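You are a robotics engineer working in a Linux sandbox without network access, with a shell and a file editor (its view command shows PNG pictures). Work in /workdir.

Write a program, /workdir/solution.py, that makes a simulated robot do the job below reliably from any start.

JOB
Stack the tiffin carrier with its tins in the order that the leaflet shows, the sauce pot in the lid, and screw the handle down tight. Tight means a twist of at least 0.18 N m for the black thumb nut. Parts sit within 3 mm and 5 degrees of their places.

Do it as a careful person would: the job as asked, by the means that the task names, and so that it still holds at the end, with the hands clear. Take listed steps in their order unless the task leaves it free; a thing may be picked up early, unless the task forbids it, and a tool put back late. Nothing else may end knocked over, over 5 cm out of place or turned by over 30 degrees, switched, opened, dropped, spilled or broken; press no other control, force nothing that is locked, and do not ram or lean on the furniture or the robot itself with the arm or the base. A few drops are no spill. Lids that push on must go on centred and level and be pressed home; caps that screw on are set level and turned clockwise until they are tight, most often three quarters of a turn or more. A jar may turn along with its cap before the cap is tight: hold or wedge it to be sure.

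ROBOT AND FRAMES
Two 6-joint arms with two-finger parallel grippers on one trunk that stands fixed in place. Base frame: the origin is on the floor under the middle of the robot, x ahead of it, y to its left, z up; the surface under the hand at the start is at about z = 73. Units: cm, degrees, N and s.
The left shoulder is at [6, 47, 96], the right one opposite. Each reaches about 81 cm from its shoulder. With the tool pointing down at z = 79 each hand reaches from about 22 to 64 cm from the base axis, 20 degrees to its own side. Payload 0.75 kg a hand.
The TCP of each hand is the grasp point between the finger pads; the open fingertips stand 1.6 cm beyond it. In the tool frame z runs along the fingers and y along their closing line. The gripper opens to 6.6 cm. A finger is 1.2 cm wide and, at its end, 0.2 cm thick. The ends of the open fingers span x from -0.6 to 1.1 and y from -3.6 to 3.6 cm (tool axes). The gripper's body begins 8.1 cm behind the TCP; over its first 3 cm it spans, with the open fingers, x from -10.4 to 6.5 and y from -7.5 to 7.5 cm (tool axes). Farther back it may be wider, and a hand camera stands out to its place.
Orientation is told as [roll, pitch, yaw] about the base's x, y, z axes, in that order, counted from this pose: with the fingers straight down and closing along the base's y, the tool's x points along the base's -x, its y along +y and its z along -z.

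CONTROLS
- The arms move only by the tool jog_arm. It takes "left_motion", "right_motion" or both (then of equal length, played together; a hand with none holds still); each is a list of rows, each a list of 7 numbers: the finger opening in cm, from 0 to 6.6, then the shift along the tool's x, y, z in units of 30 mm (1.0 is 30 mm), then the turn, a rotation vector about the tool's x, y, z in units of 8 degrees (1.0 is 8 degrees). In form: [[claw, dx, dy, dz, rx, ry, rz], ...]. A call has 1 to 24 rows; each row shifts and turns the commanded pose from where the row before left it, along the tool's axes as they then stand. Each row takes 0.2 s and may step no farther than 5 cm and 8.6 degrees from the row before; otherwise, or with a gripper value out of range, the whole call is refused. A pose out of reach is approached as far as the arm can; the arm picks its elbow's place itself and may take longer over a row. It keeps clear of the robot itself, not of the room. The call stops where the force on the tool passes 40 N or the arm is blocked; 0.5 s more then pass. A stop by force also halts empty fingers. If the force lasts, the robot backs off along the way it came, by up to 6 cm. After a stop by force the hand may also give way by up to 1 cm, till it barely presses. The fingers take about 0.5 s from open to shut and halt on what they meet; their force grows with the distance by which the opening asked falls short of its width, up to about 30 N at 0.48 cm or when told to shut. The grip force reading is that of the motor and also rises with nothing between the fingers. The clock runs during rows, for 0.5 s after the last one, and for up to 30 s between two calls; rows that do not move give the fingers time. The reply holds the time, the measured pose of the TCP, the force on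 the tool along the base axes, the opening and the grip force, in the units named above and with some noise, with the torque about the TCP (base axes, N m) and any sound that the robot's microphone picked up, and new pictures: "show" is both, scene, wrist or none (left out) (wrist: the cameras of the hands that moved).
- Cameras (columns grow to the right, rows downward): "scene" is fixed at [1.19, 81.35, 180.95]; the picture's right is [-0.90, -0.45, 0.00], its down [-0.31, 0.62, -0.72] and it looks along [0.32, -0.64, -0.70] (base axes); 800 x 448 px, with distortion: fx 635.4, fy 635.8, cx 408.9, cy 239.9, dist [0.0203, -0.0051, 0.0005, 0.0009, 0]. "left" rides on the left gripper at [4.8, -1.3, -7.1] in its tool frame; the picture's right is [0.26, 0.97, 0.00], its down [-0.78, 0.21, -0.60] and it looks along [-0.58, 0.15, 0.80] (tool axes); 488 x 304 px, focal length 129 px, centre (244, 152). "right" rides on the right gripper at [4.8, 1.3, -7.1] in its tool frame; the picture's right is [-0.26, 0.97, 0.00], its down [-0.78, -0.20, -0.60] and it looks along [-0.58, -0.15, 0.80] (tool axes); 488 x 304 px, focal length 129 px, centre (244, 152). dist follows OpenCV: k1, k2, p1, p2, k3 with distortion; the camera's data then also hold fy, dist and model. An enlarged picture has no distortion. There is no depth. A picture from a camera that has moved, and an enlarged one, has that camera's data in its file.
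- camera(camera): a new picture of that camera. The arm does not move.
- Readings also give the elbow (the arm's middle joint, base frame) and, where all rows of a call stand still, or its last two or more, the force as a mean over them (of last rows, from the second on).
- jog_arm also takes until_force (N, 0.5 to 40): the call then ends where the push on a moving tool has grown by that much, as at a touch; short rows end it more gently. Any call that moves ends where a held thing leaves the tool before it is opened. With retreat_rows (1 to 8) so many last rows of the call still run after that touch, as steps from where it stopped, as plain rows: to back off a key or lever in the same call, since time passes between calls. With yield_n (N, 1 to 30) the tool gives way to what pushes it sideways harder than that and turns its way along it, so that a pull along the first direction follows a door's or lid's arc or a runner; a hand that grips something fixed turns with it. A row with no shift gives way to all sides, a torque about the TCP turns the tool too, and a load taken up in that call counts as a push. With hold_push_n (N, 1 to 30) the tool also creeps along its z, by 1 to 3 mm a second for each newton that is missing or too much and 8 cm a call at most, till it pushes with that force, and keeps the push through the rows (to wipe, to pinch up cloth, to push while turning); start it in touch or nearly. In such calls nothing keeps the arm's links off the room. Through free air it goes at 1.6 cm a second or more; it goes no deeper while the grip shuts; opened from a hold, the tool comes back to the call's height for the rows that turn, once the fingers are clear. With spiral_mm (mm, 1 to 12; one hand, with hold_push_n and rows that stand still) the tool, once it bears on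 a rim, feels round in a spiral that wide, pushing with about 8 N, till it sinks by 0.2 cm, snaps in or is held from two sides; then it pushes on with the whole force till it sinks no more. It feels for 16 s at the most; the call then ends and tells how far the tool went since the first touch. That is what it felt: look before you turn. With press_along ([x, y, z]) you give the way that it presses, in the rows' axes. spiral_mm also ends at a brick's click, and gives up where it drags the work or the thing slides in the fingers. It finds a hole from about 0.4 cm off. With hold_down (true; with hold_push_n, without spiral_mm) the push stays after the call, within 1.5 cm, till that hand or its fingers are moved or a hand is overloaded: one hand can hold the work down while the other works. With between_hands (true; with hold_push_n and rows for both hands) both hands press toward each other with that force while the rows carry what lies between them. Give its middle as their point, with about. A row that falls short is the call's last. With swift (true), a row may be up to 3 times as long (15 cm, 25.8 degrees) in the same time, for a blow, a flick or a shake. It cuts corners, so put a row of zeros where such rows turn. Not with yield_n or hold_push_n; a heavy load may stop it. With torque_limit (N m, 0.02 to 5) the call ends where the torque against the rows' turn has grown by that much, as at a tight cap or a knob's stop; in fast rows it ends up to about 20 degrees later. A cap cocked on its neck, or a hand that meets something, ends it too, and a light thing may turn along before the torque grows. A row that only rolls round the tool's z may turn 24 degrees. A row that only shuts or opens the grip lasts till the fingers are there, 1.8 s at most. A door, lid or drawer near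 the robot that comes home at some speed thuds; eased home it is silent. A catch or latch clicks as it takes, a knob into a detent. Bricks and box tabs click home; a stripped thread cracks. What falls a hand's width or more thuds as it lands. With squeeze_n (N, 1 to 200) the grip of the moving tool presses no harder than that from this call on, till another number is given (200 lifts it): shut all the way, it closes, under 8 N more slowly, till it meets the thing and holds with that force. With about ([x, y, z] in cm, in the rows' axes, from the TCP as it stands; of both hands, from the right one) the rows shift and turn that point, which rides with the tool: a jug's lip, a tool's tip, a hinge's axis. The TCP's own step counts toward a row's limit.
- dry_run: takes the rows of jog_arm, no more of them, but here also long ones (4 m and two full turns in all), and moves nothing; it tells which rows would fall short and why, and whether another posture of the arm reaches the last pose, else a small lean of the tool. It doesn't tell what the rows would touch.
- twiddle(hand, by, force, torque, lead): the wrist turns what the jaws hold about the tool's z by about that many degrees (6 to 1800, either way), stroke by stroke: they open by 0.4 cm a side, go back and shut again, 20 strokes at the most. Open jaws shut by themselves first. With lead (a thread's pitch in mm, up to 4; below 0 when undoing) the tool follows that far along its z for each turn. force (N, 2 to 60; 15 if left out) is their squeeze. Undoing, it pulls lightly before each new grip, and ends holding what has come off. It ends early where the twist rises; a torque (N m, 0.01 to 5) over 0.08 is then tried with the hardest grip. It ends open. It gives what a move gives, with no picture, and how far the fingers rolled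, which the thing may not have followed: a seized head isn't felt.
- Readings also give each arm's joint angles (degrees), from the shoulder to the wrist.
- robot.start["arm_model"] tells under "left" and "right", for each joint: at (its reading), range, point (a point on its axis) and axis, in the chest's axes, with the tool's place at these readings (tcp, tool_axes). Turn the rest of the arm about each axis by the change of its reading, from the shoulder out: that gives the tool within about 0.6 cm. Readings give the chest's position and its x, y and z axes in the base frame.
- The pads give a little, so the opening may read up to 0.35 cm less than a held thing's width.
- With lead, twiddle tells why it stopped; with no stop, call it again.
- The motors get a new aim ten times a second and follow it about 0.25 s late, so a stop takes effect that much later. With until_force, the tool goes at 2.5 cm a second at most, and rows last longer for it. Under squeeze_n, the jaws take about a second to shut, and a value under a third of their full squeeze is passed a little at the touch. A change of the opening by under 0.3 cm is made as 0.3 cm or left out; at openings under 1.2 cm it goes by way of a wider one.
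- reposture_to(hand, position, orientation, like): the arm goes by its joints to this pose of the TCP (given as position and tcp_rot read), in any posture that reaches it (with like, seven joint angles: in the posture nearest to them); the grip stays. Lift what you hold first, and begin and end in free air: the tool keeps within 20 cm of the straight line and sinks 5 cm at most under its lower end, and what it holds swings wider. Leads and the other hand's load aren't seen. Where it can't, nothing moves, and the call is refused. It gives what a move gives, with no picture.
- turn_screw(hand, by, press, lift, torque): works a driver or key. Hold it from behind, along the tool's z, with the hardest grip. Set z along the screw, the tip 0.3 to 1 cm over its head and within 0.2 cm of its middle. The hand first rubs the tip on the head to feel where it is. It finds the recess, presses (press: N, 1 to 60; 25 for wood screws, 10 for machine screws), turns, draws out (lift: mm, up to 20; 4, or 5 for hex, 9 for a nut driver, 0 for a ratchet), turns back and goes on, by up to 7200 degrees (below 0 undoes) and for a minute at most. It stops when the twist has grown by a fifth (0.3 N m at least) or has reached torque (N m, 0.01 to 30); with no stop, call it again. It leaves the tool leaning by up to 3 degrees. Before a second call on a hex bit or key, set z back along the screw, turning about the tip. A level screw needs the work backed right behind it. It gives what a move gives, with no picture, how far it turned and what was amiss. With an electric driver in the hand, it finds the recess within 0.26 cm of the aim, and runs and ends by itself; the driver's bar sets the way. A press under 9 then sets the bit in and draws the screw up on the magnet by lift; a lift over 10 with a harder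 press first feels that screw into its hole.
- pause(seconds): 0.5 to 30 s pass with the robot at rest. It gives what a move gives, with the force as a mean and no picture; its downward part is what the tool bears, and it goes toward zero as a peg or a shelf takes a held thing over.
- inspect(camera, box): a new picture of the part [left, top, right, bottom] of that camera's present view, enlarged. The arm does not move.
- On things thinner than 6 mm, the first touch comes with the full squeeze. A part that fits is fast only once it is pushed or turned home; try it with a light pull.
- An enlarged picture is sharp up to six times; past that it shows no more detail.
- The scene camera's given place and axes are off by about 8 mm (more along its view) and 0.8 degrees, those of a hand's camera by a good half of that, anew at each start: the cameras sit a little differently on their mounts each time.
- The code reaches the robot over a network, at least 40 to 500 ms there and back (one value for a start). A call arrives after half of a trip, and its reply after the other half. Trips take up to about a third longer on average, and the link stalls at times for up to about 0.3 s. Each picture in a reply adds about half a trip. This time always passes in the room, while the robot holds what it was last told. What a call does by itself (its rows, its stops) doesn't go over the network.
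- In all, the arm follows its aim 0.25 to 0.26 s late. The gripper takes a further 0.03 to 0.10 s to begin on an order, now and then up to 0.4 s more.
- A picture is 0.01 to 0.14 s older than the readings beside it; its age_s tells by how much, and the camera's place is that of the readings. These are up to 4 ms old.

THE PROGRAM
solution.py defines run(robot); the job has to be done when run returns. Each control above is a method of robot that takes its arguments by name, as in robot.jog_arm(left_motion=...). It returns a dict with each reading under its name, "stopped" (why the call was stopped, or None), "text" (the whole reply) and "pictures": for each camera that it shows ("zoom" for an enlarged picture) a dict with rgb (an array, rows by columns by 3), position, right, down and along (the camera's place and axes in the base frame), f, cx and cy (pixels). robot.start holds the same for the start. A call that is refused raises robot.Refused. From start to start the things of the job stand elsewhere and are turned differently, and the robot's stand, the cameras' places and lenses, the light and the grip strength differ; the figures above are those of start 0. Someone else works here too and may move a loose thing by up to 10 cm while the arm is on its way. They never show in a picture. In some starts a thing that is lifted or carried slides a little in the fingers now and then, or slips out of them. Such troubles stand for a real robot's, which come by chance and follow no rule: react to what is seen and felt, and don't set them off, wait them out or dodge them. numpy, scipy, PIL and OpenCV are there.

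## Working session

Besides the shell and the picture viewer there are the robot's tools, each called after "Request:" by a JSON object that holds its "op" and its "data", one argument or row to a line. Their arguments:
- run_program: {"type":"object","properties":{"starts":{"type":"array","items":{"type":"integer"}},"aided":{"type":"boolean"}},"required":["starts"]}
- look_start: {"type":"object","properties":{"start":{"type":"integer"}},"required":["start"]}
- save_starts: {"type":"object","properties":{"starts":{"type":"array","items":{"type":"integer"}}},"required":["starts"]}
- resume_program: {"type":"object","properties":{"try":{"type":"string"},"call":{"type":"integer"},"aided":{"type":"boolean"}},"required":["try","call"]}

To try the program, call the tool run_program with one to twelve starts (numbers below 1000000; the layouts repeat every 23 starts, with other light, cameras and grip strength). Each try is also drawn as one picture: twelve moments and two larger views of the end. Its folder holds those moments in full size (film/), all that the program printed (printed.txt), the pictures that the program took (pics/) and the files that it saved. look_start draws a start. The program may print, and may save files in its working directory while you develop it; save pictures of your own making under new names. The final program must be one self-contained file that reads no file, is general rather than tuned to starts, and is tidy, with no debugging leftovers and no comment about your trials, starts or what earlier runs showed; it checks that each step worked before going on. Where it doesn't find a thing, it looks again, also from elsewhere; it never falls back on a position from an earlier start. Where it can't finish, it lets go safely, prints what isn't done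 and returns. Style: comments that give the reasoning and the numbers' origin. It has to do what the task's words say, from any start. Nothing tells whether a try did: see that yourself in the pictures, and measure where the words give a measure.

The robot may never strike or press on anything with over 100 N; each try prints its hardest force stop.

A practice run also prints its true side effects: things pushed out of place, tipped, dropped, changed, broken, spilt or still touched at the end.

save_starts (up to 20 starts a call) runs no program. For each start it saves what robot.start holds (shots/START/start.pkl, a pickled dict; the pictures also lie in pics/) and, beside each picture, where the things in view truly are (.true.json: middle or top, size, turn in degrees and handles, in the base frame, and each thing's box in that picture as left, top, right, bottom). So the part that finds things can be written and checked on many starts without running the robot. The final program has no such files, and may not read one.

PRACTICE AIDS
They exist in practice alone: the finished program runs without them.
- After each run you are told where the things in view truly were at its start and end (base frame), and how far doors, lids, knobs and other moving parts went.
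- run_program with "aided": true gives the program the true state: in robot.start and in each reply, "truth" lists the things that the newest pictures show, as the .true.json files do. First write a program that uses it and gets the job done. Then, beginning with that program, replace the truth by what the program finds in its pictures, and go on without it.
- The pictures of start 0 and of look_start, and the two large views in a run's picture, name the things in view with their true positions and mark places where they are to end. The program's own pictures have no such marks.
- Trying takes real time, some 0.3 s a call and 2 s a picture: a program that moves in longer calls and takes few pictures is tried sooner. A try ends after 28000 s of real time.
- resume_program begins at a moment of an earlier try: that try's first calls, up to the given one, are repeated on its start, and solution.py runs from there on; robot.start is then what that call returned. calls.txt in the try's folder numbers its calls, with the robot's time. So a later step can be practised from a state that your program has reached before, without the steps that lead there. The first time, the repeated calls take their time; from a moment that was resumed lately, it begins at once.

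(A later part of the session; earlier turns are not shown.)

View /workdir/pics/a.png

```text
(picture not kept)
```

```bash
cd /workdir && python - <<'E'
import re,glob,numpy as np
for d in sorted(glob.glob('runs/051_start*')):
    L=open(d+'/log.txt').read().split('\n') if glob.glob(d+'/log.txt') else open(glob.glob(d+'/**/log.txt',recursive=True)[0]).read().split('\n')
    g=[np.array(re.findall(r'\[([^\]]*)\]',l)[-1].split(),float) for l in L if ' gauge ' in l]
    t=[np.array(re.findall(r'\[([^\]]*)\]',l)[1].split(),float) for l in L if ' take nut ' in l]
    f=[np.array(re.findall(r'\[([^\]]*)\]',l)[2].split(),float) for l in L if ' take nut ' in l]
    s=[l.split('sits')[1] for l in L if ' sits handle' in l or ' sits lid' in l]
    print(d[-3:],'xy',np.round([np.hypot(*x[:2]) for x in g],1),'\n    miss z max',np.abs(np.array(t)[:,2]).max(),'fz max',np.array(f)[:,2].max(),s)
E
```

```text
120 xy [1.1 1.2 1.  1.1 0.9 0.9 0.9 0.7 1.9 1.8 0.8 0.6 0.5 0.7 0.6] 
    miss z max 0.21 fz max 3.8 [' lid [ 0.83 -0.44 -1.38  0.83 -0.24 -0.7 ] 0.25', ' handle [ 0.09 -0.8   0.87  0.09 -0.42  0.8 ] 0.17', ' handle [ 0.33 -0.75  1.01  0.33 -0.4   1.04] 0.19', ' handle [ 0.62 -0.78  1.1   0.62 -0.92  0.69] 0.21', ' handle [-0.66  0.51  4.95 -0.52 -1.9  -0.97] 2.33']
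121 xy [0.9 0.7 0.6 0.6 0.6 1.  0.7 0.9 0.3 0.2 0.6 0.7 0.4 0.5 0.6 0.4] 
    miss z max 0.23 fz max 2.3 [' lid [-0.49 -0.44 -0.07 -0.49 -0.08 -0.29] 0.18', ' handle [ 0.17 -0.05  0.89  0.18  0.46  0.72] 0.17', ' handle [-1.14  0.45  1.61 -1.13  0.57  0.1 ] 0.63', ' handle [-0.73  1.79  1.44 -0.69 -1.34 -0.25] 0.75', ' handle [-0.45  1.19  0.5  -0.45  0.16  1.25] 3.04']
122 xy [1.  0.5 0.4 0.3 0.2 0.3 0.6 0.2 0.3 0.6 0.1 0.2 0.2 1.  1.  0.7 1.4] 
    miss z max 0.39 fz max 2.6 [' lid [-0.13  0.11 -1.56 -0.13  0.1  -1.03] 0.33', ' handle [-0.63 -0.97  0.68 -0.62  0.63  1.15] 0.14', ' handle [-0.15  0.26  0.91 -0.15 -0.77  0.5 ] 0.31', ' handle [-6.29 42.51  0.62 -0.24  0.65  1.64] 0.99', ' handle [-6.25 42.54  0.66 -0.23  0.78  1.62] 0.95', ' handle [-5.82 42.05  0.44  0.14  0.47  1.01] 0.72', ' handle [-0.66  0.14  1.01 -0.66  0.53  1.06] 0.05', ' handle [-0.76  0.8   1.48 -0.76 -0.04  0.78] 0.3', ' handle [-0.95  0.79  1.01 -0.94 -0.4   1.  ] 0.08', ' handle [-0.6   1.29  1.9  -0.55 -1.63 -0.66] 1.19']
123 xy [0.5 0.2 0.2 0.2 0.4 0.6 0.3 0.2 0.6 1.  0.9 0.5 0.2 0.9 0.9 0.4] 
    miss z max 0.26 fz max 2.6 [' lid [-0.32 -0.26 -1.34 -0.32 -0.54 -1.12] 0.19', ' handle [-0.26  0.35  0.58 -0.26  0.45  0.75] 0.13', ' handle [-0.69  0.9   0.31 -0.69  0.02  0.79] 0.77', ' handle [-1.99  1.72  0.13 -1.99  0.46  0.23] 0.52', ' handle [-0.28  0.83 -0.37 -0.19 -0.61  4.64] 2.0', ' handle [-0.13  0.87 -0.22 -0.03 -0.97  4.88] 2.07', ' handle [-0.33  0.35 -0.94 -0.29  1.14  2.41] 1.41', ' handle [-0.68  1.14 -1.14 -0.6   0.65  3.53] 1.86']
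124 xy [0.6 0.9 0.7 0.7 0.5 0.7 0.8 0.9 0.6 0.3 0.4 0.6 0.8 1.  1.  0.9] 
    miss z max 0.3 fz max 0.7 [' lid [-0.87  0.17 -1.18 -0.87 -0.11 -0.95] 0.13', ' handle [-1.06  1.09 -0.11 -1.05  0.26  1.13] 0.54', ' handle [-0.61  0.08  0.73 -0.61  0.03  1.55] 0.36', ' handle [-0.61  0.77  0.71 -0.6  -0.52  0.5 ] 0.22', ' handle [ 1.08  0.33  0.87  1.11 -2.43  0.35] 3.63']
125 xy [1.1 0.5 0.5 0.4 0.4 0.6 0.3 0.5 1.4 0.3 0.1 0.3 0.4 0.6 0.7] 
    miss z max 0.16 fz max 2.7 [' lid [-0.37 -0.86 -1.9  -0.35  0.23 -0.07] 0.91', ' handle [-0.57  0.3   1.36 -0.56 -0.   -0.19] 0.78', ' handle [-0.76 -1.67  1.12 -0.76 -1.25  0.77] 0.22', ' handle [-0.81 -1.61  0.66 -0.81 -1.16  0.84] 0.21', ' handle [ 0.43 -0.47 -0.96  0.5  -0.53  3.36] 1.76']
126 xy [0.5 0.6 0.6 0.5 0.5 0.6 0.5 0.7 1.4 0.3 0.6 0.4 0.5 0.7 0.9 1.  0.9] 
    miss z max 0.29 fz max 2.6 [' lid [ 0.46  0.03 -1.42  0.46 -0.39 -1.21] 0.08', ' handle [ 0.16 -0.37  0.69  0.16 -0.17  0.84] 0.21', ' handle [-0.14 -0.09  1.59 -0.14 -0.23  0.78] 0.38', ' handle [-0.25  0.67  1.6  -0.24 -0.68  0.65] 0.47', ' handle [-1.02  0.89  4.54 -0.92 -0.93 -0.75] 2.06']
127 xy [0.2 1.1 1.  1.  1.  0.8 0.8 0.6 0.5 0.5 0.5 0.9 0.6 0.8 1.  0.9] 
    miss z max 0.23 fz max 2.2 [' lid [-0.62  0.56 -0.76 -0.61  0.08 -1.33] 0.22', ' handle [ 1.15 -0.21  1.58  1.15  0.1   0.88] 0.24', ' handle [ 1.19 -0.5   1.    1.19 -0.03  1.25] 0.38', ' handle [ 1.13 -0.02  0.74  1.13 -0.37  1.15] 0.59', ' handle [ 0.14  0.59  0.19  0.14 -0.45  1.18] 1.21']
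128 xy [0.5 0.4 0.2 0.2 0.1 0.2 0.3 0.4 0.7 0.7 0.9 0.7 0.9 0.5 0.7 0.2] 
    miss z max 0.18 fz max 1.6 [' lid [-0.86  0.03 -0.73 -0.86 -0.01 -0.81] 0.15', ' handle [-0.58 -0.31  1.66 -0.57 -0.    0.99] 0.2', ' handle [-0.85 -0.06  1.18 -0.84 -1.58  1.02] 0.37', ' handle [-1.12 -0.25  0.83 -1.12 -1.75  0.49] 0.46', ' handle [ 0.16  2.12 -0.67  0.24 -0.16  3.76] 1.78']
129 xy [0.7 0.7 0.8 0.7 0.8 0.5 0.6 0.6 0.9 3.7 1.1 0.8 0.9 1.  0.7 0.8 1.1] 
    miss z max 0.28 fz max 2.9 [' lid [-0.75  0.33 -1.16 -0.75 -0.01 -0.99] 0.12', ' handle [-0.25  0.25  1.26 -0.25  0.05  0.76] 0.17', ' handle [-0.36  0.47  0.85 -0.36  0.03  0.76] 0.29', ' handle [-0.54  0.44  1.07 -0.54  0.06  0.8 ] 0.46', ' handle [-0.24  2.   -1.06 -0.08 -1.88  4.54] 2.08']
130 xy [1.  1.2 0.9 1.  1.  1.3 1.  0.8 1.  1.1 1.  1.  1.1 1.1 0.6] 
    miss z max 0.6 fz max 3.1 [' lid [-1.19 -0.14 -1.06 -1.19  0.31 -0.71] 0.17', ' handle [ 0.08  0.3   0.6   0.09 -0.8   0.43] 0.12', ' handle [-0.25  0.58  1.1  -0.25 -0.74  0.88] 0.23', ' handle [-1.02 -2.56 -0.53 -0.95  1.45  1.31] 0.7', ' handle [-0.76  0.15 -0.34 -0.74  1.07  1.71] 1.03']
131 xy [1.1 1.3 1.1 0.9 1.2 1.4 1.1 1.1 0.8 0.7 0.7 0.7 0.6 1.  1.  1.3] 
    miss z max 0.27 fz max 3.3 [' lid [ 0.68 -0.72 -1.19  0.68 -0.4  -1.02] 0.06', ' handle [ 0.8  -0.62  0.73  0.8  -0.24  1.5 ] 0.22', ' handle [ 0.63  0.28  0.69  0.64 -0.94  0.93] 0.63', ' handle [-0.14  2.97  0.93 -0.1  -0.45  0.89] 0.6', ' handle [-0.62 -1.17 -0.92 -0.59  1.19  1.37] 0.87']
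```

```bash
cd /workdir && cp /tmp/solution_055.py solution.py && wc -l solution.py && ls src dev && diff -rq /tmp/src_055 src; ls runs | tail -20
```

```text
2386 solution.py
dev:
all4.sh
bench.py
bl.py
cal.py
cal7.pkl
clean.py
cmp.py
dims.py
dims2.py
e1.py
e2.py
e3.py
e4.py
e5.py
e6.py
ed.py
em.py
fing.py
fr.py
full.py
harness.py
j.py
kin.py
lay.py
lg.py
m.py
mk.sh
mont.py
mv.py
off.py
ortho.py
p.py
r1.py
r2.py
r3.py
r4.py
r5.py
r6.py
r7.py
r8.py
sim.py
st.py
t1.py
t10.py
t11.py
t12.py
t13.py
t14.py
t15.py
t16.py
t17.py
t18.py
t19.py
t2.py
t20.py
t21.py
t22.py
t23.py
t24.py
t25.py
t26.py
t27.py
t28.py
t29.py
t3.py
t30.py
t31.py
t32.py
t4.py
t40.py
t41.py
t42.py
t43.py
t5.py
t6.py
t7.py
t8.py
t9.py
util.py
vis.py
x0.py
x1.py
x2.py
x3.py
x4.py
x5.py

src:
1_geometry.py
2_kinematics.py
3_shapes.py
4_pictures.py
5_world.py
6_finding.py
7_arm.py
8_room.py
9a_scout.py
9b_plans.py
9c_worker.py
9d_fitter.py
9e_nuts.py
9f_job.py
055_start134
055_start135
055_start136
055_start137
055_start138
055_start139
055_start140
055_start141
055_start142
055_start143
056_start133
057_start133
058_start133
059_start133
060_start133
061_start133
062_start133
063_start133
064_start133
065_start143
```

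```bash
cd /workdir && cat src/9e_nuts.py
```

```text
# ---------------------------------------------------------------------------
# Screwing the handle down. The lid rocks on the top tin's rim, so a nut that is
# tightened alone tips it: both are first run down till they touch, then tightened.
# ---------------------------------------------------------------------------

ON_ROD = np.array([.3, .3, .3, .05, .05, .05])      # a nut's doubts once the rod holds it upright
STROKE, PITCH = 150., .1        # the last joint rolls from minus to plus this much; the thread is M6 x 1
THREAD = .65    # a nut's thread takes hold this far above the handle
FINGERTIPS = .95    # above a nut's underside: on its body, and 1 cm clear of the handle's grip all round
HOLDING = 9     # N: more than the arm's friction as it rises, less than it takes to tip the full carrier
SLACK = .08     # the first nut stops this far above the handle; the second goes on till it is snug
SNUG = .15      # N m: well over the 0.05 that a free nut takes
ENOUGH = .21    # N m: the 0.18 asked for, and the 0.03 by which a reading strays
TIGHT = .26     # N m: as far beyond that as the carrier stands without turning along


class Screwer(Fitter):
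    def gauge(self, nut, seat):
        """How far a nut on its rod is above the handle."""
        world = self.world
        side, own = self.look(touched=False)
        zooms = self.close_ups(side, nut.pose, seat)
        poses = [self.frame.pose @ seat.pose @ shift(z=height) for height in np.arange(0, seat.entry, .4)]
        fits = [fit for pose in poses for zoom in zooms if (fit := world.fit(zoom, nut, .4, pose))]
        best = max(fits, key=lambda fit: fit.match, default=None)
        if not best or best.match < .55:
            raise Lost(nut)
        pose = upright(best.picture.camera() @ best.found)
        nut.place = Place(pose, ON_ROD)
        world.refine(zooms + self.close_ups(own, pose, seat), [nut, self.frame], (.2, .1), .3)
        debug("gauge", best.match, pp(self.frame.pose), self.offsets(nut, seat)[0] * 10)
        return self.offsets(nut, seat)[0, 2]

    def over_nut(self, pose, height=0.):
        """The upright tool, turned as it is now, with its fingers round a nut or some way above."""
        level = turn_z(heading(self.right.tool @ DOWN)) @ DOWN
        return shift(*pose[:3, 3] + (FINGERTIPS + 1.6 + height) * UP) @ level

    def take_nut(self, pose):
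        arm, goal = self.right, self.over_nut(pose)
        arm.claw = 3.8
        arm.settle(shift(z=1.5) @ goal, .2, 3)
        arm.settle(goal, .12, 3, .5)
        arm.trim(goal, [[0, 0, 1.]], .05, 4)
        debug("take nut", arm.miss(goal), arm.force)
        arm.grip(0, squeeze_n=FIRM)
        if not 2.2 < arm.gap < 2.9:
            raise Trouble("the fingers missed a nut on its rod")

    def let_go_of_nut(self):
        """Open fingers would catch on the handle's grip as the wrist winds back, so they rise above it."""
        self.withdraw(self.right, 3.4, 3)

    def run_down(self, nut, seat):
        """Turns a threaded nut down to the handle. It slides freely to about 6 mm above it.

        A gauging is good to half a millimetre and the lead of a stroke is exact, so each
        of the last few gaugings, less the lead since, is a vote on the nut's height.
        """
        arm, votes = self.right, np.zeros(0)
        slack = SLACK if nut.name == "nut 1" else -SLACK
        for _ in range(16):
            arm.roll(-STROKE)
            votes = np.r_[votes[-4:], self.gauge(nut, seat)]
            height = np.median(votes)
            if height < slack + .02:
                return
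            self.take_nut(nut.pose)
            turn = min(360 * (height - slack) / PITCH, 2 * STROKE)
            free = arm.roll(turn - STROKE, 13, torque_limit=SNUG)
            votes -= (arm.joints(arm.read)[5] + STROKE) / 360 * PITCH
            debug("stroke", arm.reply["stopped"], arm.joints(arm.read)[5], arm.reply["right_ft_torque"], arm.force, votes * 10)
            self.let_go_of_nut()
            if (turn < 2 * STROKE) if free else (height < .3):
                return
        raise Trouble(f"{nut.name} does not run down its rod")

    def screw_on(self, nut, seat):
        """Takes a nut that is on its rod down to the handle, unless an earlier part has to be seen to first."""
        if nut.place.hand:
            self.slide_down(nut, seat, .8)
            nut.place = Place(upright(nut.pose), ON_ROD)
            self.let_go_of_nut()
        self.travel(self.right, self.over_nut(nut.pose, 3))
        self.check_top()
        if self.unfitted()[0] is nut:
            self.run_down(nut, seat)
            self.join(nut)

    def take_off(self, nut):
        """Undoes a nut, a stroke at a time, and lifts it off."""
        arm, seat = self.right, self.seat[nut.name]
        self.travel(arm, self.over_nut(nut.pose, 3))
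        for _ in range(16):
            arm.roll(STROKE)
            height = self.gauge(nut, seat)
            self.take_nut(nut.pose)
            if arm.roll(-STROKE, 13) and height > THREAD - PITCH and self.pull_free(nut, seat):
                return
            self.let_go_of_nut()
        raise Trouble(f"{nut.name} does not come off")

    def pull_free(self, nut, seat):
        """Lifts a nut off its rod. One that still holds would lift the carrier, and is let down again."""
        arm, start, place = self.right, self.right.tool, nut.place
        nut.place = Place(inv(start) @ nut.pose, HELD, arm)
        for _ in range(8):
            arm.move(shift(z=.4) @ arm.tool, .2)
            debug("pull", arm.force)
            if arm.force[2] < -HOLDING:
                break
            if self.offsets(nut, seat)[0, 2] > seat.entry + .5:
                if self.observe(nut, seat, touched=True, zoomed=True)[0, 2] > seat.entry:
                    return True
                break
        arm.settle(start, .15, 2, .2)
        nut.place = place
        return False

    def twist(self, turn):
        """Turns the wrist a little, and reads its twist at rest."""
        self.right.send([self.right.aim @ turn_z(turn)] * 4)
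        return self.right.reply["right_ft_torque"][2]

    def stroke(self, drag):
        """Turns a nut in small steps, and returns the twist reached. Single readings stray, so two make one.

        The stroke ends early where the twist stays high without rising, as when the carrier
        turns along, and where the fingers close further, as they do when they walk off the nut.
        """
        arm, twists, best, gap = self.right, [0.], 0., self.right.gap
        while (arm.joints(arm.aim)[5] < STROKE and best < TIGHT and np.sum(np.greater(twists, ENOUGH)) < 8
               and arm.gap > gap - .13):
            twists.append(self.twist(8 if twists[-1] < .1 else 4) - drag)
            best = max(best, np.mean(twists[-2:]))
        debug("twists", drag, np.array(twists), arm.force, arm.gap)
        self.twist(-2)      # unwinds the wrist, so that it doesn't jump as the fingers open
        return best

    def tighten(self, seat):
        """Tightens a nut that is near the handle, and returns the twist that it has borne."""
        arm, frame = self.right, self.frame
        arm.claw = 3.8
        self.travel(arm, self.over_nut(frame.pose @ seat.pose, 3.5))
        self.watch()
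        self.confirm(frame, self.left.picture())
        for _ in range(8):
            arm.roll(-STROKE)
            drag = np.mean([self.twist(2) for _ in range(4)])       # the wrist's own friction, in the air
            zooms = [zoom for whole in self.look(False) for zoom in self.close_ups(whole, frame.pose @ seat.pose, seat)]
            self.world.refine(zooms, [frame], (.2, .1), .3)
            debug("tighten", pp(frame.pose))
            self.take_nut(frame.pose @ seat.pose)
            twist = self.stroke(drag)
            self.let_go_of_nut()
            stayed = self.confirm(frame, self.left.picture())
            if twist >= (TIGHT if stayed else ENOUGH):
                return twist
        raise Trouble("a nut does not come tight")
```

```bash
cd /workdir && cat src/9f_job.py
```

```text
# ---------------------------------------------------------------------------
# The job: its steps in order, and what is done when one of them goes wrong
# ---------------------------------------------------------------------------

class Job(Screwer):
    def __init__(self, robot):
        super().__init__(robot)
        self.troubles = (Trouble, robot.Refused, ValueError)        # the last: a fit with nothing to go by
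        self.missing = []       # things that are not where they were believed to be
        self.finished = False

    def do(self):
        self.persist(self.survey)
        self.seat = seats(self.persist(self.read_leaflet))
        for _ in range(2 * len(self.seat) + 1):     # parts may have to be fitted anew
            if self.unfitted():
                self.persist(self.fit_next)
                save(self, "installed " + " ".join(part.name for part in self.fitted[-1:]))
                continue
            # Tightening one nut rocks the lid and may ease the other, so the first is tried again at the end.
            twists = {name: self.persist(self.tighten, self.seat[name]) for name in ("nut 2", "nut 1", "nut 2")}
            self.persist(self.check_top)
            self.finished = not self.unfitted()
            if self.finished:
                print("The carrier is stacked; its nuts have borne {:.2f} and {:.2f} N m.".format(*twists.values()))
                return
        raise Trouble("the parts keep coming out of place")

    def fit_next(self):
        """Takes the next part to its seat, from the table or from where it has stuck on the carrier."""
        thing = self.unfitted()[0]
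        if not self.on_carrier(thing):
            if not self.fitted:     # only the bare frame is light enough to be carried by a rod
                self.set_up()
            self.uncover(thing)
            self.fetch(thing)
            seat = self.approach(thing)
            self.check_top()
            if self.unfitted()[0] is not thing:
                return self.put_back(thing)
            self.thread(thing, seat)
        (self.screw_on if thing.kind == "nut" else self.bed)(thing, self.seat[thing.name])

    def bed(self, thing, seat):
        """Gets a part that is on the carrier to sit."""
        arm = self.right
        for _ in range(4):
            if thing.place.hand:
                self.lower(thing, seat)
            offsets = self.observe(thing, seat, touched=False, zoomed=True)
            if self.sits(thing, seat):
                return self.join(thing)
            guided = thing.kind != "pot" and np.abs(offsets[:, :2]).max() < .6      # by the rods
            if not guided and self.uncover(thing):
                continue
            self.retake(thing)
            if not guided:
                arm.move(shift(z=seat.entry + 1.5 - offsets[:, 2].min()) @ arm.tool, .3, until_force=BINDING)
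                self.thread(thing, seat)
        raise Trouble(f"the {thing.name} does not sit in its place")

    def retake(self, thing):
        """Takes a part that is on the carrier as it was held before."""
        arm = self.right
        arm.claw = thing.grasp.opening
        if thing.kind == "handle":      # fingers that close from wide open take up to 18 degrees of its lean out
            arm.claw, lean = OPEN, np.clip(np.arctan2(*thing.pose[2, 1:3]) / RAD, -18, 18)
            thing.place = Place(shift(z=-abs(np.sin(lean * RAD))) @ thing.pose @ turn_x(-lean), HELD)
        self.travel(arm, shift(z=3) @ thing.pose @ thing.grasp.pose)
        self.close_on(arm, thing, thing.grasp)

    def uncover(self, thing):
        """Takes the later parts off the carrier, the last one first. True if there were any."""
        names = list(self.seat)
        later = [self.part[name] for name in names[:names.index(thing.name):-1]]
        later = [part for part in later if part in self.fitted or self.aboard(part)]
        for part in later:
            if part in self.fitted:
                self.detach(part)
            if self.on_carrier(part) and part.kind == "nut":
                self.take_off(part)
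            elif self.on_carrier(part):
                self.retake(part)
                if not self.lift_clear(self.right, part):
                    raise Trouble(f"the {part.name} does not come off")
            self.put_back(part)
        return bool(later)

    def persist(self, step, *arguments):
        """Tries a step several times, with the hands emptied and the scene looked over in between."""
        for attempt in range(6):
            try:
                if attempt:
                    self.empty_hands()
                    self.find_missing()
                return step(*arguments)
            except self.troubles as trouble:
                print("Trouble:", trouble)
                debug("TROUBLE", traceback.format_exc())
                if isinstance(trouble, Lost) and trouble.thing not in self.missing:
                    self.missing.append(trouble.thing)
        raise Trouble("six tries at one step have failed")

    def lift_clear(self, arm, thing):
        """Lifts a held thing off the rods or the board. False if it is fast there, as a nut on its rod may be."""
        if not self.on_carrier(thing):
            arm.move(shift(z=2) @ arm.tool, .5)
            return True
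        rise = self.frame.pose[2, 3] + ROD_TOP - thing.pose[2, 3]
        if thing.kind != "nut" or rise < .4:
            with contextlib.suppress(Stopped):
                arm.move(shift(z=max(rise, 0) + 2) @ arm.tool, .5, until_force=BINDING)
                return True
        return False

    def empty_hands(self):
        """Puts back what a hand still holds and can lift; otherwise the hand opens and rises."""
        for arm in self.arms:
            thing = self.load(arm)
            if thing:
                arm.grip(0)
                if arm.gap > EMPTY and self.lift_clear(arm, thing):
                    self.put_back(thing)
                    continue
                thing.place = Place(thing.pose, LOOSE)
                self.missing += [thing] * (thing not in self.missing)
            self.withdraw(arm, min(max(arm.gap + 1, arm.claw), OPEN), 3)

    def find_missing(self):
        """A part that was last known on the carrier, or over it, is first looked for there."""
        for thing in sorted(self.missing, key=lambda thing: thing is not self.frame):
            aloft = thing is not self.frame and thing.grasp and thing.pose[2, 3] > BOARD_TOP + .5 and (
                apart(thing.pose, self.frame.pose) < 12)
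            if aloft:
                self.right.claw = OPEN
                self.hover()
            if not (aloft and self.caught(thing)):
                self.seek(thing)
            self.missing.remove(thing)

    def leave(self):
        """Ends with both hands empty and far from the work, as far as that can be done safely."""
        if not self.finished:
            with contextlib.suppress(*self.troubles):
                self.empty_hands()
            parts = self.unfitted() if self.seat else [part for part in self.part.values() if part is not self.frame]
            print("Not done:", *(f"fitting the {part.name}," for part in parts), "tightening the nuts.")
        for arm in self.arms[::-1]:
            with contextlib.suppress(*self.troubles):
                if self.world.things[1:]:
                    self.park(arm)


def run(robot):
    job = Job(robot)
    try:
        job.do()
    except Trouble as trouble:
        print("Giving up:", trouble)
    finally:
        job.leave()
```

```bash
cd /workdir && cat src/9d_fitter.py
```

```text
# ---------------------------------------------------------------------------
# Fitting the parts. The right hand does it; the left one's camera watches from the side.
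# ---------------------------------------------------------------------------

# pose: where a part ends, in the frame's axes. leads: its points that have to find their way in,
# which are its holes' lower ends or the middle of its underside. entry: how far above its end they do.
Seat = collections.namedtuple("Seat", "pose leads entry")
BASE_HEIGHT = .8


def seats(order):
    """The parts' names and seats, in the order in which they go on."""
    def on_rods(z, hole):
        return Seat(shift(z=z), RODS + hole * UP, ROD_TOP - z - hole)

    lid, middle = BASE_HEIGHT + 4 * TIN_HEIGHT, np.zeros((1, 3))
    handle, nuts = lid + .8, lid + 1.2      # on the lid's ears, and on the handle's
    plan = {f"{colour} tin": on_rods(BASE_HEIGHT + i * TIN_HEIGHT, 2.28) for i, colour in enumerate(order)}
    plan |= {"lid": on_rods(lid, .13), "pot": Seat(shift(z=lid + .5), middle, 1.1), "handle": on_rods(handle, 0)}
    return plan | {f"nut {i + 1}": Seat(shift(x, 0, nuts), middle, ROD_TOP - nuts) for i, x in enumerate(RODS[:, 0])}


SHOVED = np.array([.5, .5, .1, 2, 2, 3])        # the carrier's doubts while a part bears on its rods
LET_GO = np.array([.3, .3, .3, 3, 3, 10])       # how far a part may settle as the fingers open
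BINDING = 14    # N: the joints' friction changes a force reading by up to 10
STILL_THERE = .65       # on the crowded carrier a true fit matches .75 of an outline or more, a false one up to .55
WATCH = 37      # degrees between the line of the rods and the left camera's view, away from the right arm
FULL_CARRIER = (Cylinder(5.6, 0, 15), Block((-8.5, 8.5), (-1.1, 1.1), (0, ROD_TOP)))


def camera_at(arm, eye, target):
    """The tool's pose that puts its camera at `eye`, with `target` 22 degrees off its axis, away from the fingers."""
    along = (target - eye) / np.linalg.norm(target - eye)
    down = UP - along * along[2]        # the camera hangs below the hand, so its picture is upside down
    down /= np.linalg.norm(down)
    pose = shift(*eye)
    pose[:3, :3] = np.c_[np.cross(down, along), down, along]
    return pose @ turn_x(-22) @ inv(arm.mount)


def landings(kind, seat):
    """Where a loose part may come to rest on the carrier: poses in its frame, with their spreads and pivots.

    Any part may stick on its way down. The pot may also stand on its ring or beside it. The handle
    may lean by some 20 degrees, swing about either rod, or lie on the lid to either side of the pot.
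    """
    if kind == "pot":
        return [(seat.pose @ turn_z(a) @ shift(out, 0, z) @ turn_z(-a), np.array([1, 1, .3, lean, lean, .1]), None)
                for out, z, lean, step in ((0, 0, 4, 360), (1.5, .9, 12, 90), (4.9, 0, 4, 45))
                for a in range(0, 360, step)]
    if kind == "handle":
        standing = [(seat.pose, np.array([.1, .1, .5, 20, 6, swing]), shift(x, 0, .2))
                    for x in RODS[:, 0] for swing in (6, 30)]
        return standing + [(seat.pose @ turn_z(angle) @ shift(0, -1.3, -.3) @ RESTS[kind][LYING],
                            np.array([1., .4, 1., 10, 12, 5]), shift(z=2)) for angle in (0, 180)]
    return [(seat.pose @ shift(z=z), LET_GO * [1, 1, 3, 1, 1, 1], None) for z in np.arange(0, seat.entry, 2)]


def crowds(thing, pose, carrier):
    """Whether a thing at `pose` is too near the carrier for a hand to get at it.

    The hand's body is 6.5 cm deep on its slimmest side; a tin can be taken by its far wall.
    """
    x, y, _ = carry(inv(carrier) @ pose, skin(thing.solids)).T
    gap = min(np.hypot(x, y).min() - 5.6, np.hypot((np.abs(x) - ROD_X).clip(0), y).min() - 1.1)
    return gap < (1.8 if thing.kind == "tin" else 6.5)


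class Fitter(Worker):
    def __init__(self, robot):
        super().__init__(robot)
        self.seat, self.fitted = {}, []

    def loose(self):
        return [thing for thing in self.world.things if thing not in (self.frame, self.world.board)]

    def unfitted(self):
        return [self.part[name] for name in self.seat if self.part[name] not in self.fitted]

    def in_reach(self, pose):
        """With the tool upright over a rod, the right arm is all but straight at 55 cm."""
        spans = reach(self.right, carry(pose, RODS))
        return spans.max() < 55 and spans.min() > 36 and np.ptp(spans) < 7 and tilt(pose) < 2

    def work_places(self):
        """Places for the frame where the right hand gets at both rods, the least crowded first."""
        arm = self.right
        points = spots(self.world, 6.5, 1.)
        points = points[np.abs(reach(arm, points) - 46) < 5.5]
        places = [shift(*point) @ turn_z(bearing(arm, point) + 80) for point in points]

        def cost(place):
            # At y = -16 the left camera gets near enough, and the strip that both hands reach stays free.
            return (10 * sum(crowds(thing, thing.pose, place) for thing in self.loose())
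                    + .2 * apart(place, self.frame.pose) + max(abs(place[1, 3] + 16), 2) ** 2 / 4)

        return [place @ turn_z(angle) for place in sorted(places, key=cost)[:40] for angle in (0, 180)]

    def set_up(self):
        """Brings the frame within reach, after clearing a place for it."""
        arm, frame = self.right, self.frame
        for _ in range(8):
            if self.in_reach(frame.pose):
                return
            room = Room(self.world, frame)
            picks = ranked(arm, frame, frame.pose, room)
            plans = ((grasp, place) for place in self.work_places() for _, grasp in picks
                     if min(arm.ease(shift(z=z) @ place @ grasp.pose) for z in (0, ABOVE)) > 5
                     and abs(arm.joints(place @ grasp.pose)[5] - arm.joints(frame.pose @ grasp.pose)[5]) < 90)
            grasp, place = next(plans, (None, None))
            if not grasp:
                raise Trouble("the frame is out of reach")
            debug("work place", pp(place), grasp.cost)
            then = Room(self.world, *self.world.things, added=[(FULL_CARRIER, place)])
            blockers = [thing for thing in self.loose() if crowds(thing, thing.pose, place) or (
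                apart(thing.pose, place) < 20 and not any(ranked(a, thing, thing.pose, then) for a in self.arms))]
            if blockers:
                self.clear(blockers[0], place)
            elif self.pick(arm, frame, grasp):
                self.put(arm, place)
        raise Trouble("the frame could not be brought within reach")

    def clear(self, thing, carrier):
        """Moves a thing away from the carrier's place, if possible to where it can be taken for fitting."""
        def wanted(place, room):
            if not crowds(thing, place, carrier):
                return best_merit(self.right, thing, place, room, True) or -3

        if not self.relocate(thing, wanted, [(FULL_CARRIER, carrier)]):
            raise Trouble(f"the {thing.name} can't be moved out of the way")

    def watch(self):
        """Brings the left camera to where it sees the rod that the right hand hides from its own."""
        arm, top = self.left, carry(self.frame.pose, [0, 0, ROD_TOP])
        line = heading(self.frame.pose) % 180
        views = (camera_at(arm, top + carry(turn_z(line - WATCH - aside) @ turn_y(-above), [far, 0, 0]), top - 5 * UP)
                 for far in (27, 31, 35) for aside in (0, 10, -10, 20, -20) for above in (15, 25))
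        view = next((view for view in views if arm.ease(view) > 5), None)
        if view is None:
            raise Trouble("the left camera can't be brought to the carrier")
        if np.linalg.norm(arm.miss(view)[:3]) > 4:
            arm.claw = OPEN
            self.travel(arm, view)

    def hover(self):
        """Brings the right camera to where it looks down on the whole top of the carrier."""
        above = carry(self.frame.pose, (ROD_TOP + 9) * UP)
        self.travel(self.right, shift(*above) @ turn_z(bearing(self.right, above)) @ DOWN)

    def facing(self, thing):
        """A held part's seat, turned the way that suits the right hand and the left camera."""
        seat = self.seat[thing.name]

        def worth(angle):
            tool = self.frame.pose @ seat.pose @ turn_z(angle) @ shift(z=seat.entry) @ inv(thing.place.pose)
            # The fingers should be beside a round part as the left camera sees it, not before it.
            hiding = abs(tool[:3, 1] @ carry(turn_z(heading(self.frame.pose) - WATCH), [1, 0, 0]))
            roll = self.right.joints(tool)[5]
            return min(self.right.ease(tool), 30) - 10 * hiding - abs(roll + 30) / 30

        angle = max(range(0, 360, 180 if len(seat.leads) == 2 else 10), key=worth)
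        return seat._replace(pose=seat.pose @ turn_z(angle))

    def offsets(self, thing, seat):
        """Where a part's leads are, counted from where they end."""
        return carry(inv(self.frame.pose @ seat.pose) @ thing.pose, seat.leads) - seat.leads

    def sunk(self, thing, seat):
        """No part can be below its seat: such a fit has taken something else for it, as the ring for the pot."""
        return self.offsets(thing, seat)[:, 2].mean() < -.4

    def over(self, thing, seat, height):
        """The tool's pose that holds a part level at some height over its seat."""
        return upright(self.frame.pose @ seat.pose @ shift(z=height)) @ inv(thing.place.pose)

    def look(self, touched):
        """Measures the carrier with both cameras, and returns the left and the right picture.

        The cameras and the carrier get new places: it is the one thing against the other that counts here.
        """
        if apart(self.right.tool, self.frame.pose) > 12:
            self.hover()
        if apart(self.left.tool, self.frame.pose) > 30:
            self.watch()
        for arm in self.arms:
            arm.stance = Place(arm.stance.pose, BENT, guess=shift())
        self.frame.place = Place(self.frame.pose, SHOVED if touched else FLAT, guess=levelled(self.frame.pose))
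        pictures = [arm.picture() for arm in self.arms]
        for doubts, least in (((.6, .3), .5), ((1.2, .4), .35)):
            matches = self.world.refine(pictures, [self.frame], doubts, least)
            debug("look", np.array(matches))
            if len(matches) == 2:
                return pictures
        raise Lost(self.frame)

    def observe(self, thing, seat, touched, zoomed):
        """Measures a part against the carrier, and returns its offsets."""
        world, frame = self.world, self.frame
        side, own = pictures = self.look(touched)
        zooms = self.close_ups(side, thing.pose, seat)
        if thing.place.hand:
            self.track(thing, own, zooms)
        else:
            thing.place = Place(world.explore(pictures + zooms, thing, thing.pose, LET_GO, None, 3000), HELD)
        matches = world.refine(pictures, [thing], (.6, .3), .4)
        debug("whole", np.array(matches), pp(frame.pose), (self.offsets(thing, seat) - seat.entry * UP).ravel() * 10)
        if zoomed:
            matches = world.refine(zooms + self.close_ups(own, thing.pose, seat), [thing, frame], (.2, .1), .3)
            debug("zooms", np.array(matches), pp(frame.pose), (self.offsets(thing, seat) - seat.entry * UP).ravel() * 10, tilt(thing.pose))
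        if np.mean(matches or 0) < .45 or self.sunk(thing, seat):
            raise Lost(thing)
        return self.offsets(thing, seat)

    def close_ups(self, whole, pose, seat):
        """Enlarged pictures of a part's ears, as far as the fingers don't hide them, or of all of a small part."""
        if len(seat.leads) == 1:
            targets = [(carry(pose, [0, 0, 1.2]), 3.4)]
        else:
            targets = [(ear, 2.5) for ear in carry(pose, seat.leads)
                       if whole.shows(carry(inv(whole.camera()), [ear]))[0]]
        return [zoom for target in targets if (zoom := whole.arm.zoom(whole, *target))]

    def check_hold(self, thing, seat):
        """The hand makes up for a slide in its fingers, as long as that doesn't bring it against the rods."""
        arm, tool = self.right, self.over(thing, seat, 0)
        room = gap_to(arm.blocks(), tool, carry(self.frame.pose, skin(self.frame.solids[:2])))
        swing = tilt(thing.grasp.pose @ thing.place.pose)
        debug("hold", room, swing, arm.ease(tool))
        if room < .8 or swing > (8 if thing.kind == "nut" else 15) or arm.ease(tool) < -3:
            raise Trouble(f"the {thing.name} has slid too far in the fingers")

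    def line_up(self, thing, seat):
        """Brings a held part's leads to 7 mm over their entries. A hole is 0.7 mm wider all round than a rod."""
        arm = self.right
        arm.settle(self.over(thing, seat, seat.entry + 1.5), .3, 3)
        self.observe(thing, seat, touched=False, zoomed=False)
        self.check_hold(thing, seat)
        arm.settle(self.over(thing, seat, seat.entry + .7), .2)
        self.observe(thing, seat, touched=False, zoomed=True)
        arm.trim(self.over(thing, seat, seat.entry + .7), carry(thing.place.pose, seat.leads), .035)
        debug("trimmed", (self.offsets(thing, seat) - seat.entry * UP).ravel() * 10)

    def approach(self, thing):
        seat = self.seat[thing.name] = self.facing(thing)
        self.travel(self.right, self.over(thing, seat, seat.entry + 3.5))
        self.watch()
        self.confirm(self.frame, self.left.picture())
        return seat

    def thread(self, thing, seat):
        """Gets a part's holes onto both rods, or the pot into its ring."""
        arm = self.right
        for _ in range(5):
            self.line_up(thing, seat)
            # The shoulder alone lowers the hand by a centimetre; the other joints stick where they are.
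            arm.nudge([0, 1.3, 0, 0, 0, 0])
            height = self.offsets(thing, seat)[:, 2].min()
            debug("plunged", (self.offsets(thing, seat) - seat.entry * UP).ravel() * 10)
            if thing.kind == "nut":     # a turn there and back helps it off the tip's shoulder
                roll = arm.joints(arm.aim)[5]
                arm.roll(min(roll + 70, STROKE), 13)
                arm.roll(roll, 13)
                height = self.offsets(thing, seat)[:, 2].min()
            arm.move(shift(z=max(seat.entry - 1.2, .3) - height) @ arm.tool, .3)
            offsets = self.observe(thing, seat, touched=True, zoomed=True)
            if offsets[:, 2].max() < seat.entry - .45 and np.abs(offsets[:, :2]).max() < .5:
                return
            arm.move(shift(z=seat.entry + 1 - offsets[:, 2].min()) @ arm.tool, .5)
        raise Trouble(f"the {thing.name} would not go on")

    def slide_down(self, thing, seat, bottom):
        """Slides a threaded part down to a height over its seat. Where it binds, it is eased back and measured anew."""
        arm = self.right
        for _ in range(4):
            self.frame.place = Place(levelled(self.frame.pose), FLAT)
            with contextlib.suppress(Stopped):
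                for height in np.arange(bottom, self.offsets(thing, seat)[:, 2].min() - .5, 2.)[::-1]:
                    arm.move(self.over(thing, seat, height), .4, until_force=BINDING)
                return
            debug("binds", arm.reply["stopped"], arm.force, self.offsets(thing, seat).ravel() * 10)
            arm.move(shift(z=.6) @ arm.tool, .3)
            self.observe(thing, seat, touched=True, zoomed=True)
        raise Trouble(f"the {thing.name} binds on the rods")

    def lower(self, thing, seat):
        """Takes a threaded part to its seat and lets go."""
        arm = self.right
        self.slide_down(thing, seat, .7)
        if seat.entry > 4:      # after a long way down, what is known of the hand's place is stale
            self.observe(thing, seat, touched=True, zoomed=False)
        with contextlib.suppress(Stopped):
            arm.settle(self.over(thing, seat, -.05), .15, 2, .3, until_force=BINDING)
        debug("seated", arm.reply["stopped"], self.offsets(thing, seat).ravel() * 10, arm.force)
        thing.place = Place(thing.pose, HELD)
        arm.grip(thing.grasp.opening)
        arm.move(shift(z=3) @ arm.tool, .5)

    def sits(self, thing, seat):
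        """Whether a part is well within the job's 3 mm and 5 degrees."""
        offsets = self.offsets(thing, seat)
        x, y, z = offsets.mean(0)
        debug("sits", thing.name, offsets.ravel() * 10, tilt(thing.pose))
        return z < .2 and np.hypot(x, y) < .25 and tilt(thing.pose) < 4 and np.abs(offsets).max() < .7

    def join(self, thing):
        """Makes a part that sits in its place one with the carrier."""
        self.world.things.remove(thing)
        self.fitted.append(thing)
        self.reshape()
        self.frame.match = .55      # the parts have play on the rods, which the carrier's one shape leaves out
        if thing.kind in ("tin", "lid"):
            self.frame.top = *thing.top[:2], self.seat[thing.name].pose

    def detach(self, thing):
        """Makes a part of the carrier a thing of its own again."""
        thing.place = Place(self.frame.pose @ self.seat[thing.name].pose, HELD)
        self.world.things.append(thing)
        self.fitted.remove(thing)
        self.reshape()

    def reshape(self):
        self.frame.solids = tuple(SHAPES["frame"] + [solid.moved(*self.seat[part.name].pose[[0, 2], 3])
                                                     for part in self.fitted for solid in part.solids])

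    def aboard(self, thing):
        """Whether a loose part is anywhere on the carrier."""
        return (thing in self.world.things and apart(thing.pose, self.frame.pose) < ROD_X + 1
                and BOARD_TOP + .5 < thing.pose[2, 3] < BOARD_TOP + ROD_TOP + 2)

    def on_carrier(self, thing):
        """Whether a loose part is on the carrier and the right way up."""
        return self.aboard(thing) and posture(thing.kind, thing.pose) == UPRIGHT

    def caught(self, thing):
        """Whether a part that has fallen or hopped is on the carrier; if so, it gets its place there."""
        world, seat, options = self.world, self.seat[thing.name], []
        side, own = self.look(touched=False)
        views = [self.left.zoom(side, carry(self.frame.pose @ seat.pose, 2 * UP), 10) or side, own]
        for guess, spread, pivot in landings(thing.kind, seat):
            pose = world.explore(views, thing, self.frame.pose @ guess, spread, pivot, 6000)
            thing.place, before = Place(pose, HELD), thing.place
            matches = [fit.match if (fit := world.fit(view, thing, .3)) else 0 for view in views]
            options.append((0 if self.sunk(thing, seat) else np.mean(matches), thing.place))
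            thing.place = before
        match, place = max(options, key=lambda option: option[0])
        debug("caught", np.array([o[0] for o in options]), pp(place.pose))
        if match > STILL_THERE:
            thing.place = place
        return match > STILL_THERE

    def check_top(self):
        """Measures the fitted handle and pot anew: a jolt can make these light parts hop and come down elsewhere."""
        handle, pot = self.part["handle"], self.part["pot"]
        if handle in self.fitted:
            self.detach(handle)
            if not self.caught(handle):
                raise Lost(handle)
            if self.on_carrier(handle):
                self.observe(handle, self.seat["handle"], touched=False, zoomed=True)
                if self.sits(handle, self.seat["handle"]):
                    self.join(handle)
        if pot in self.fitted:
            # The ring leaves it no room to be a little out of place: it is in, or a centimetre higher.
            self.detach(pot)
            zooms = self.close_ups(self.look(touched=False)[0], pot.pose, self.seat["pot"])
            fits = [self.world.fit(zoom, pot, .3) for zoom in zooms]
            debug("pot", [fit and fit.match for fit in fits])
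            if not any(fit and fit.match > STILL_THERE for fit in fits):
                raise Lost(pot)
            self.join(pot)
```

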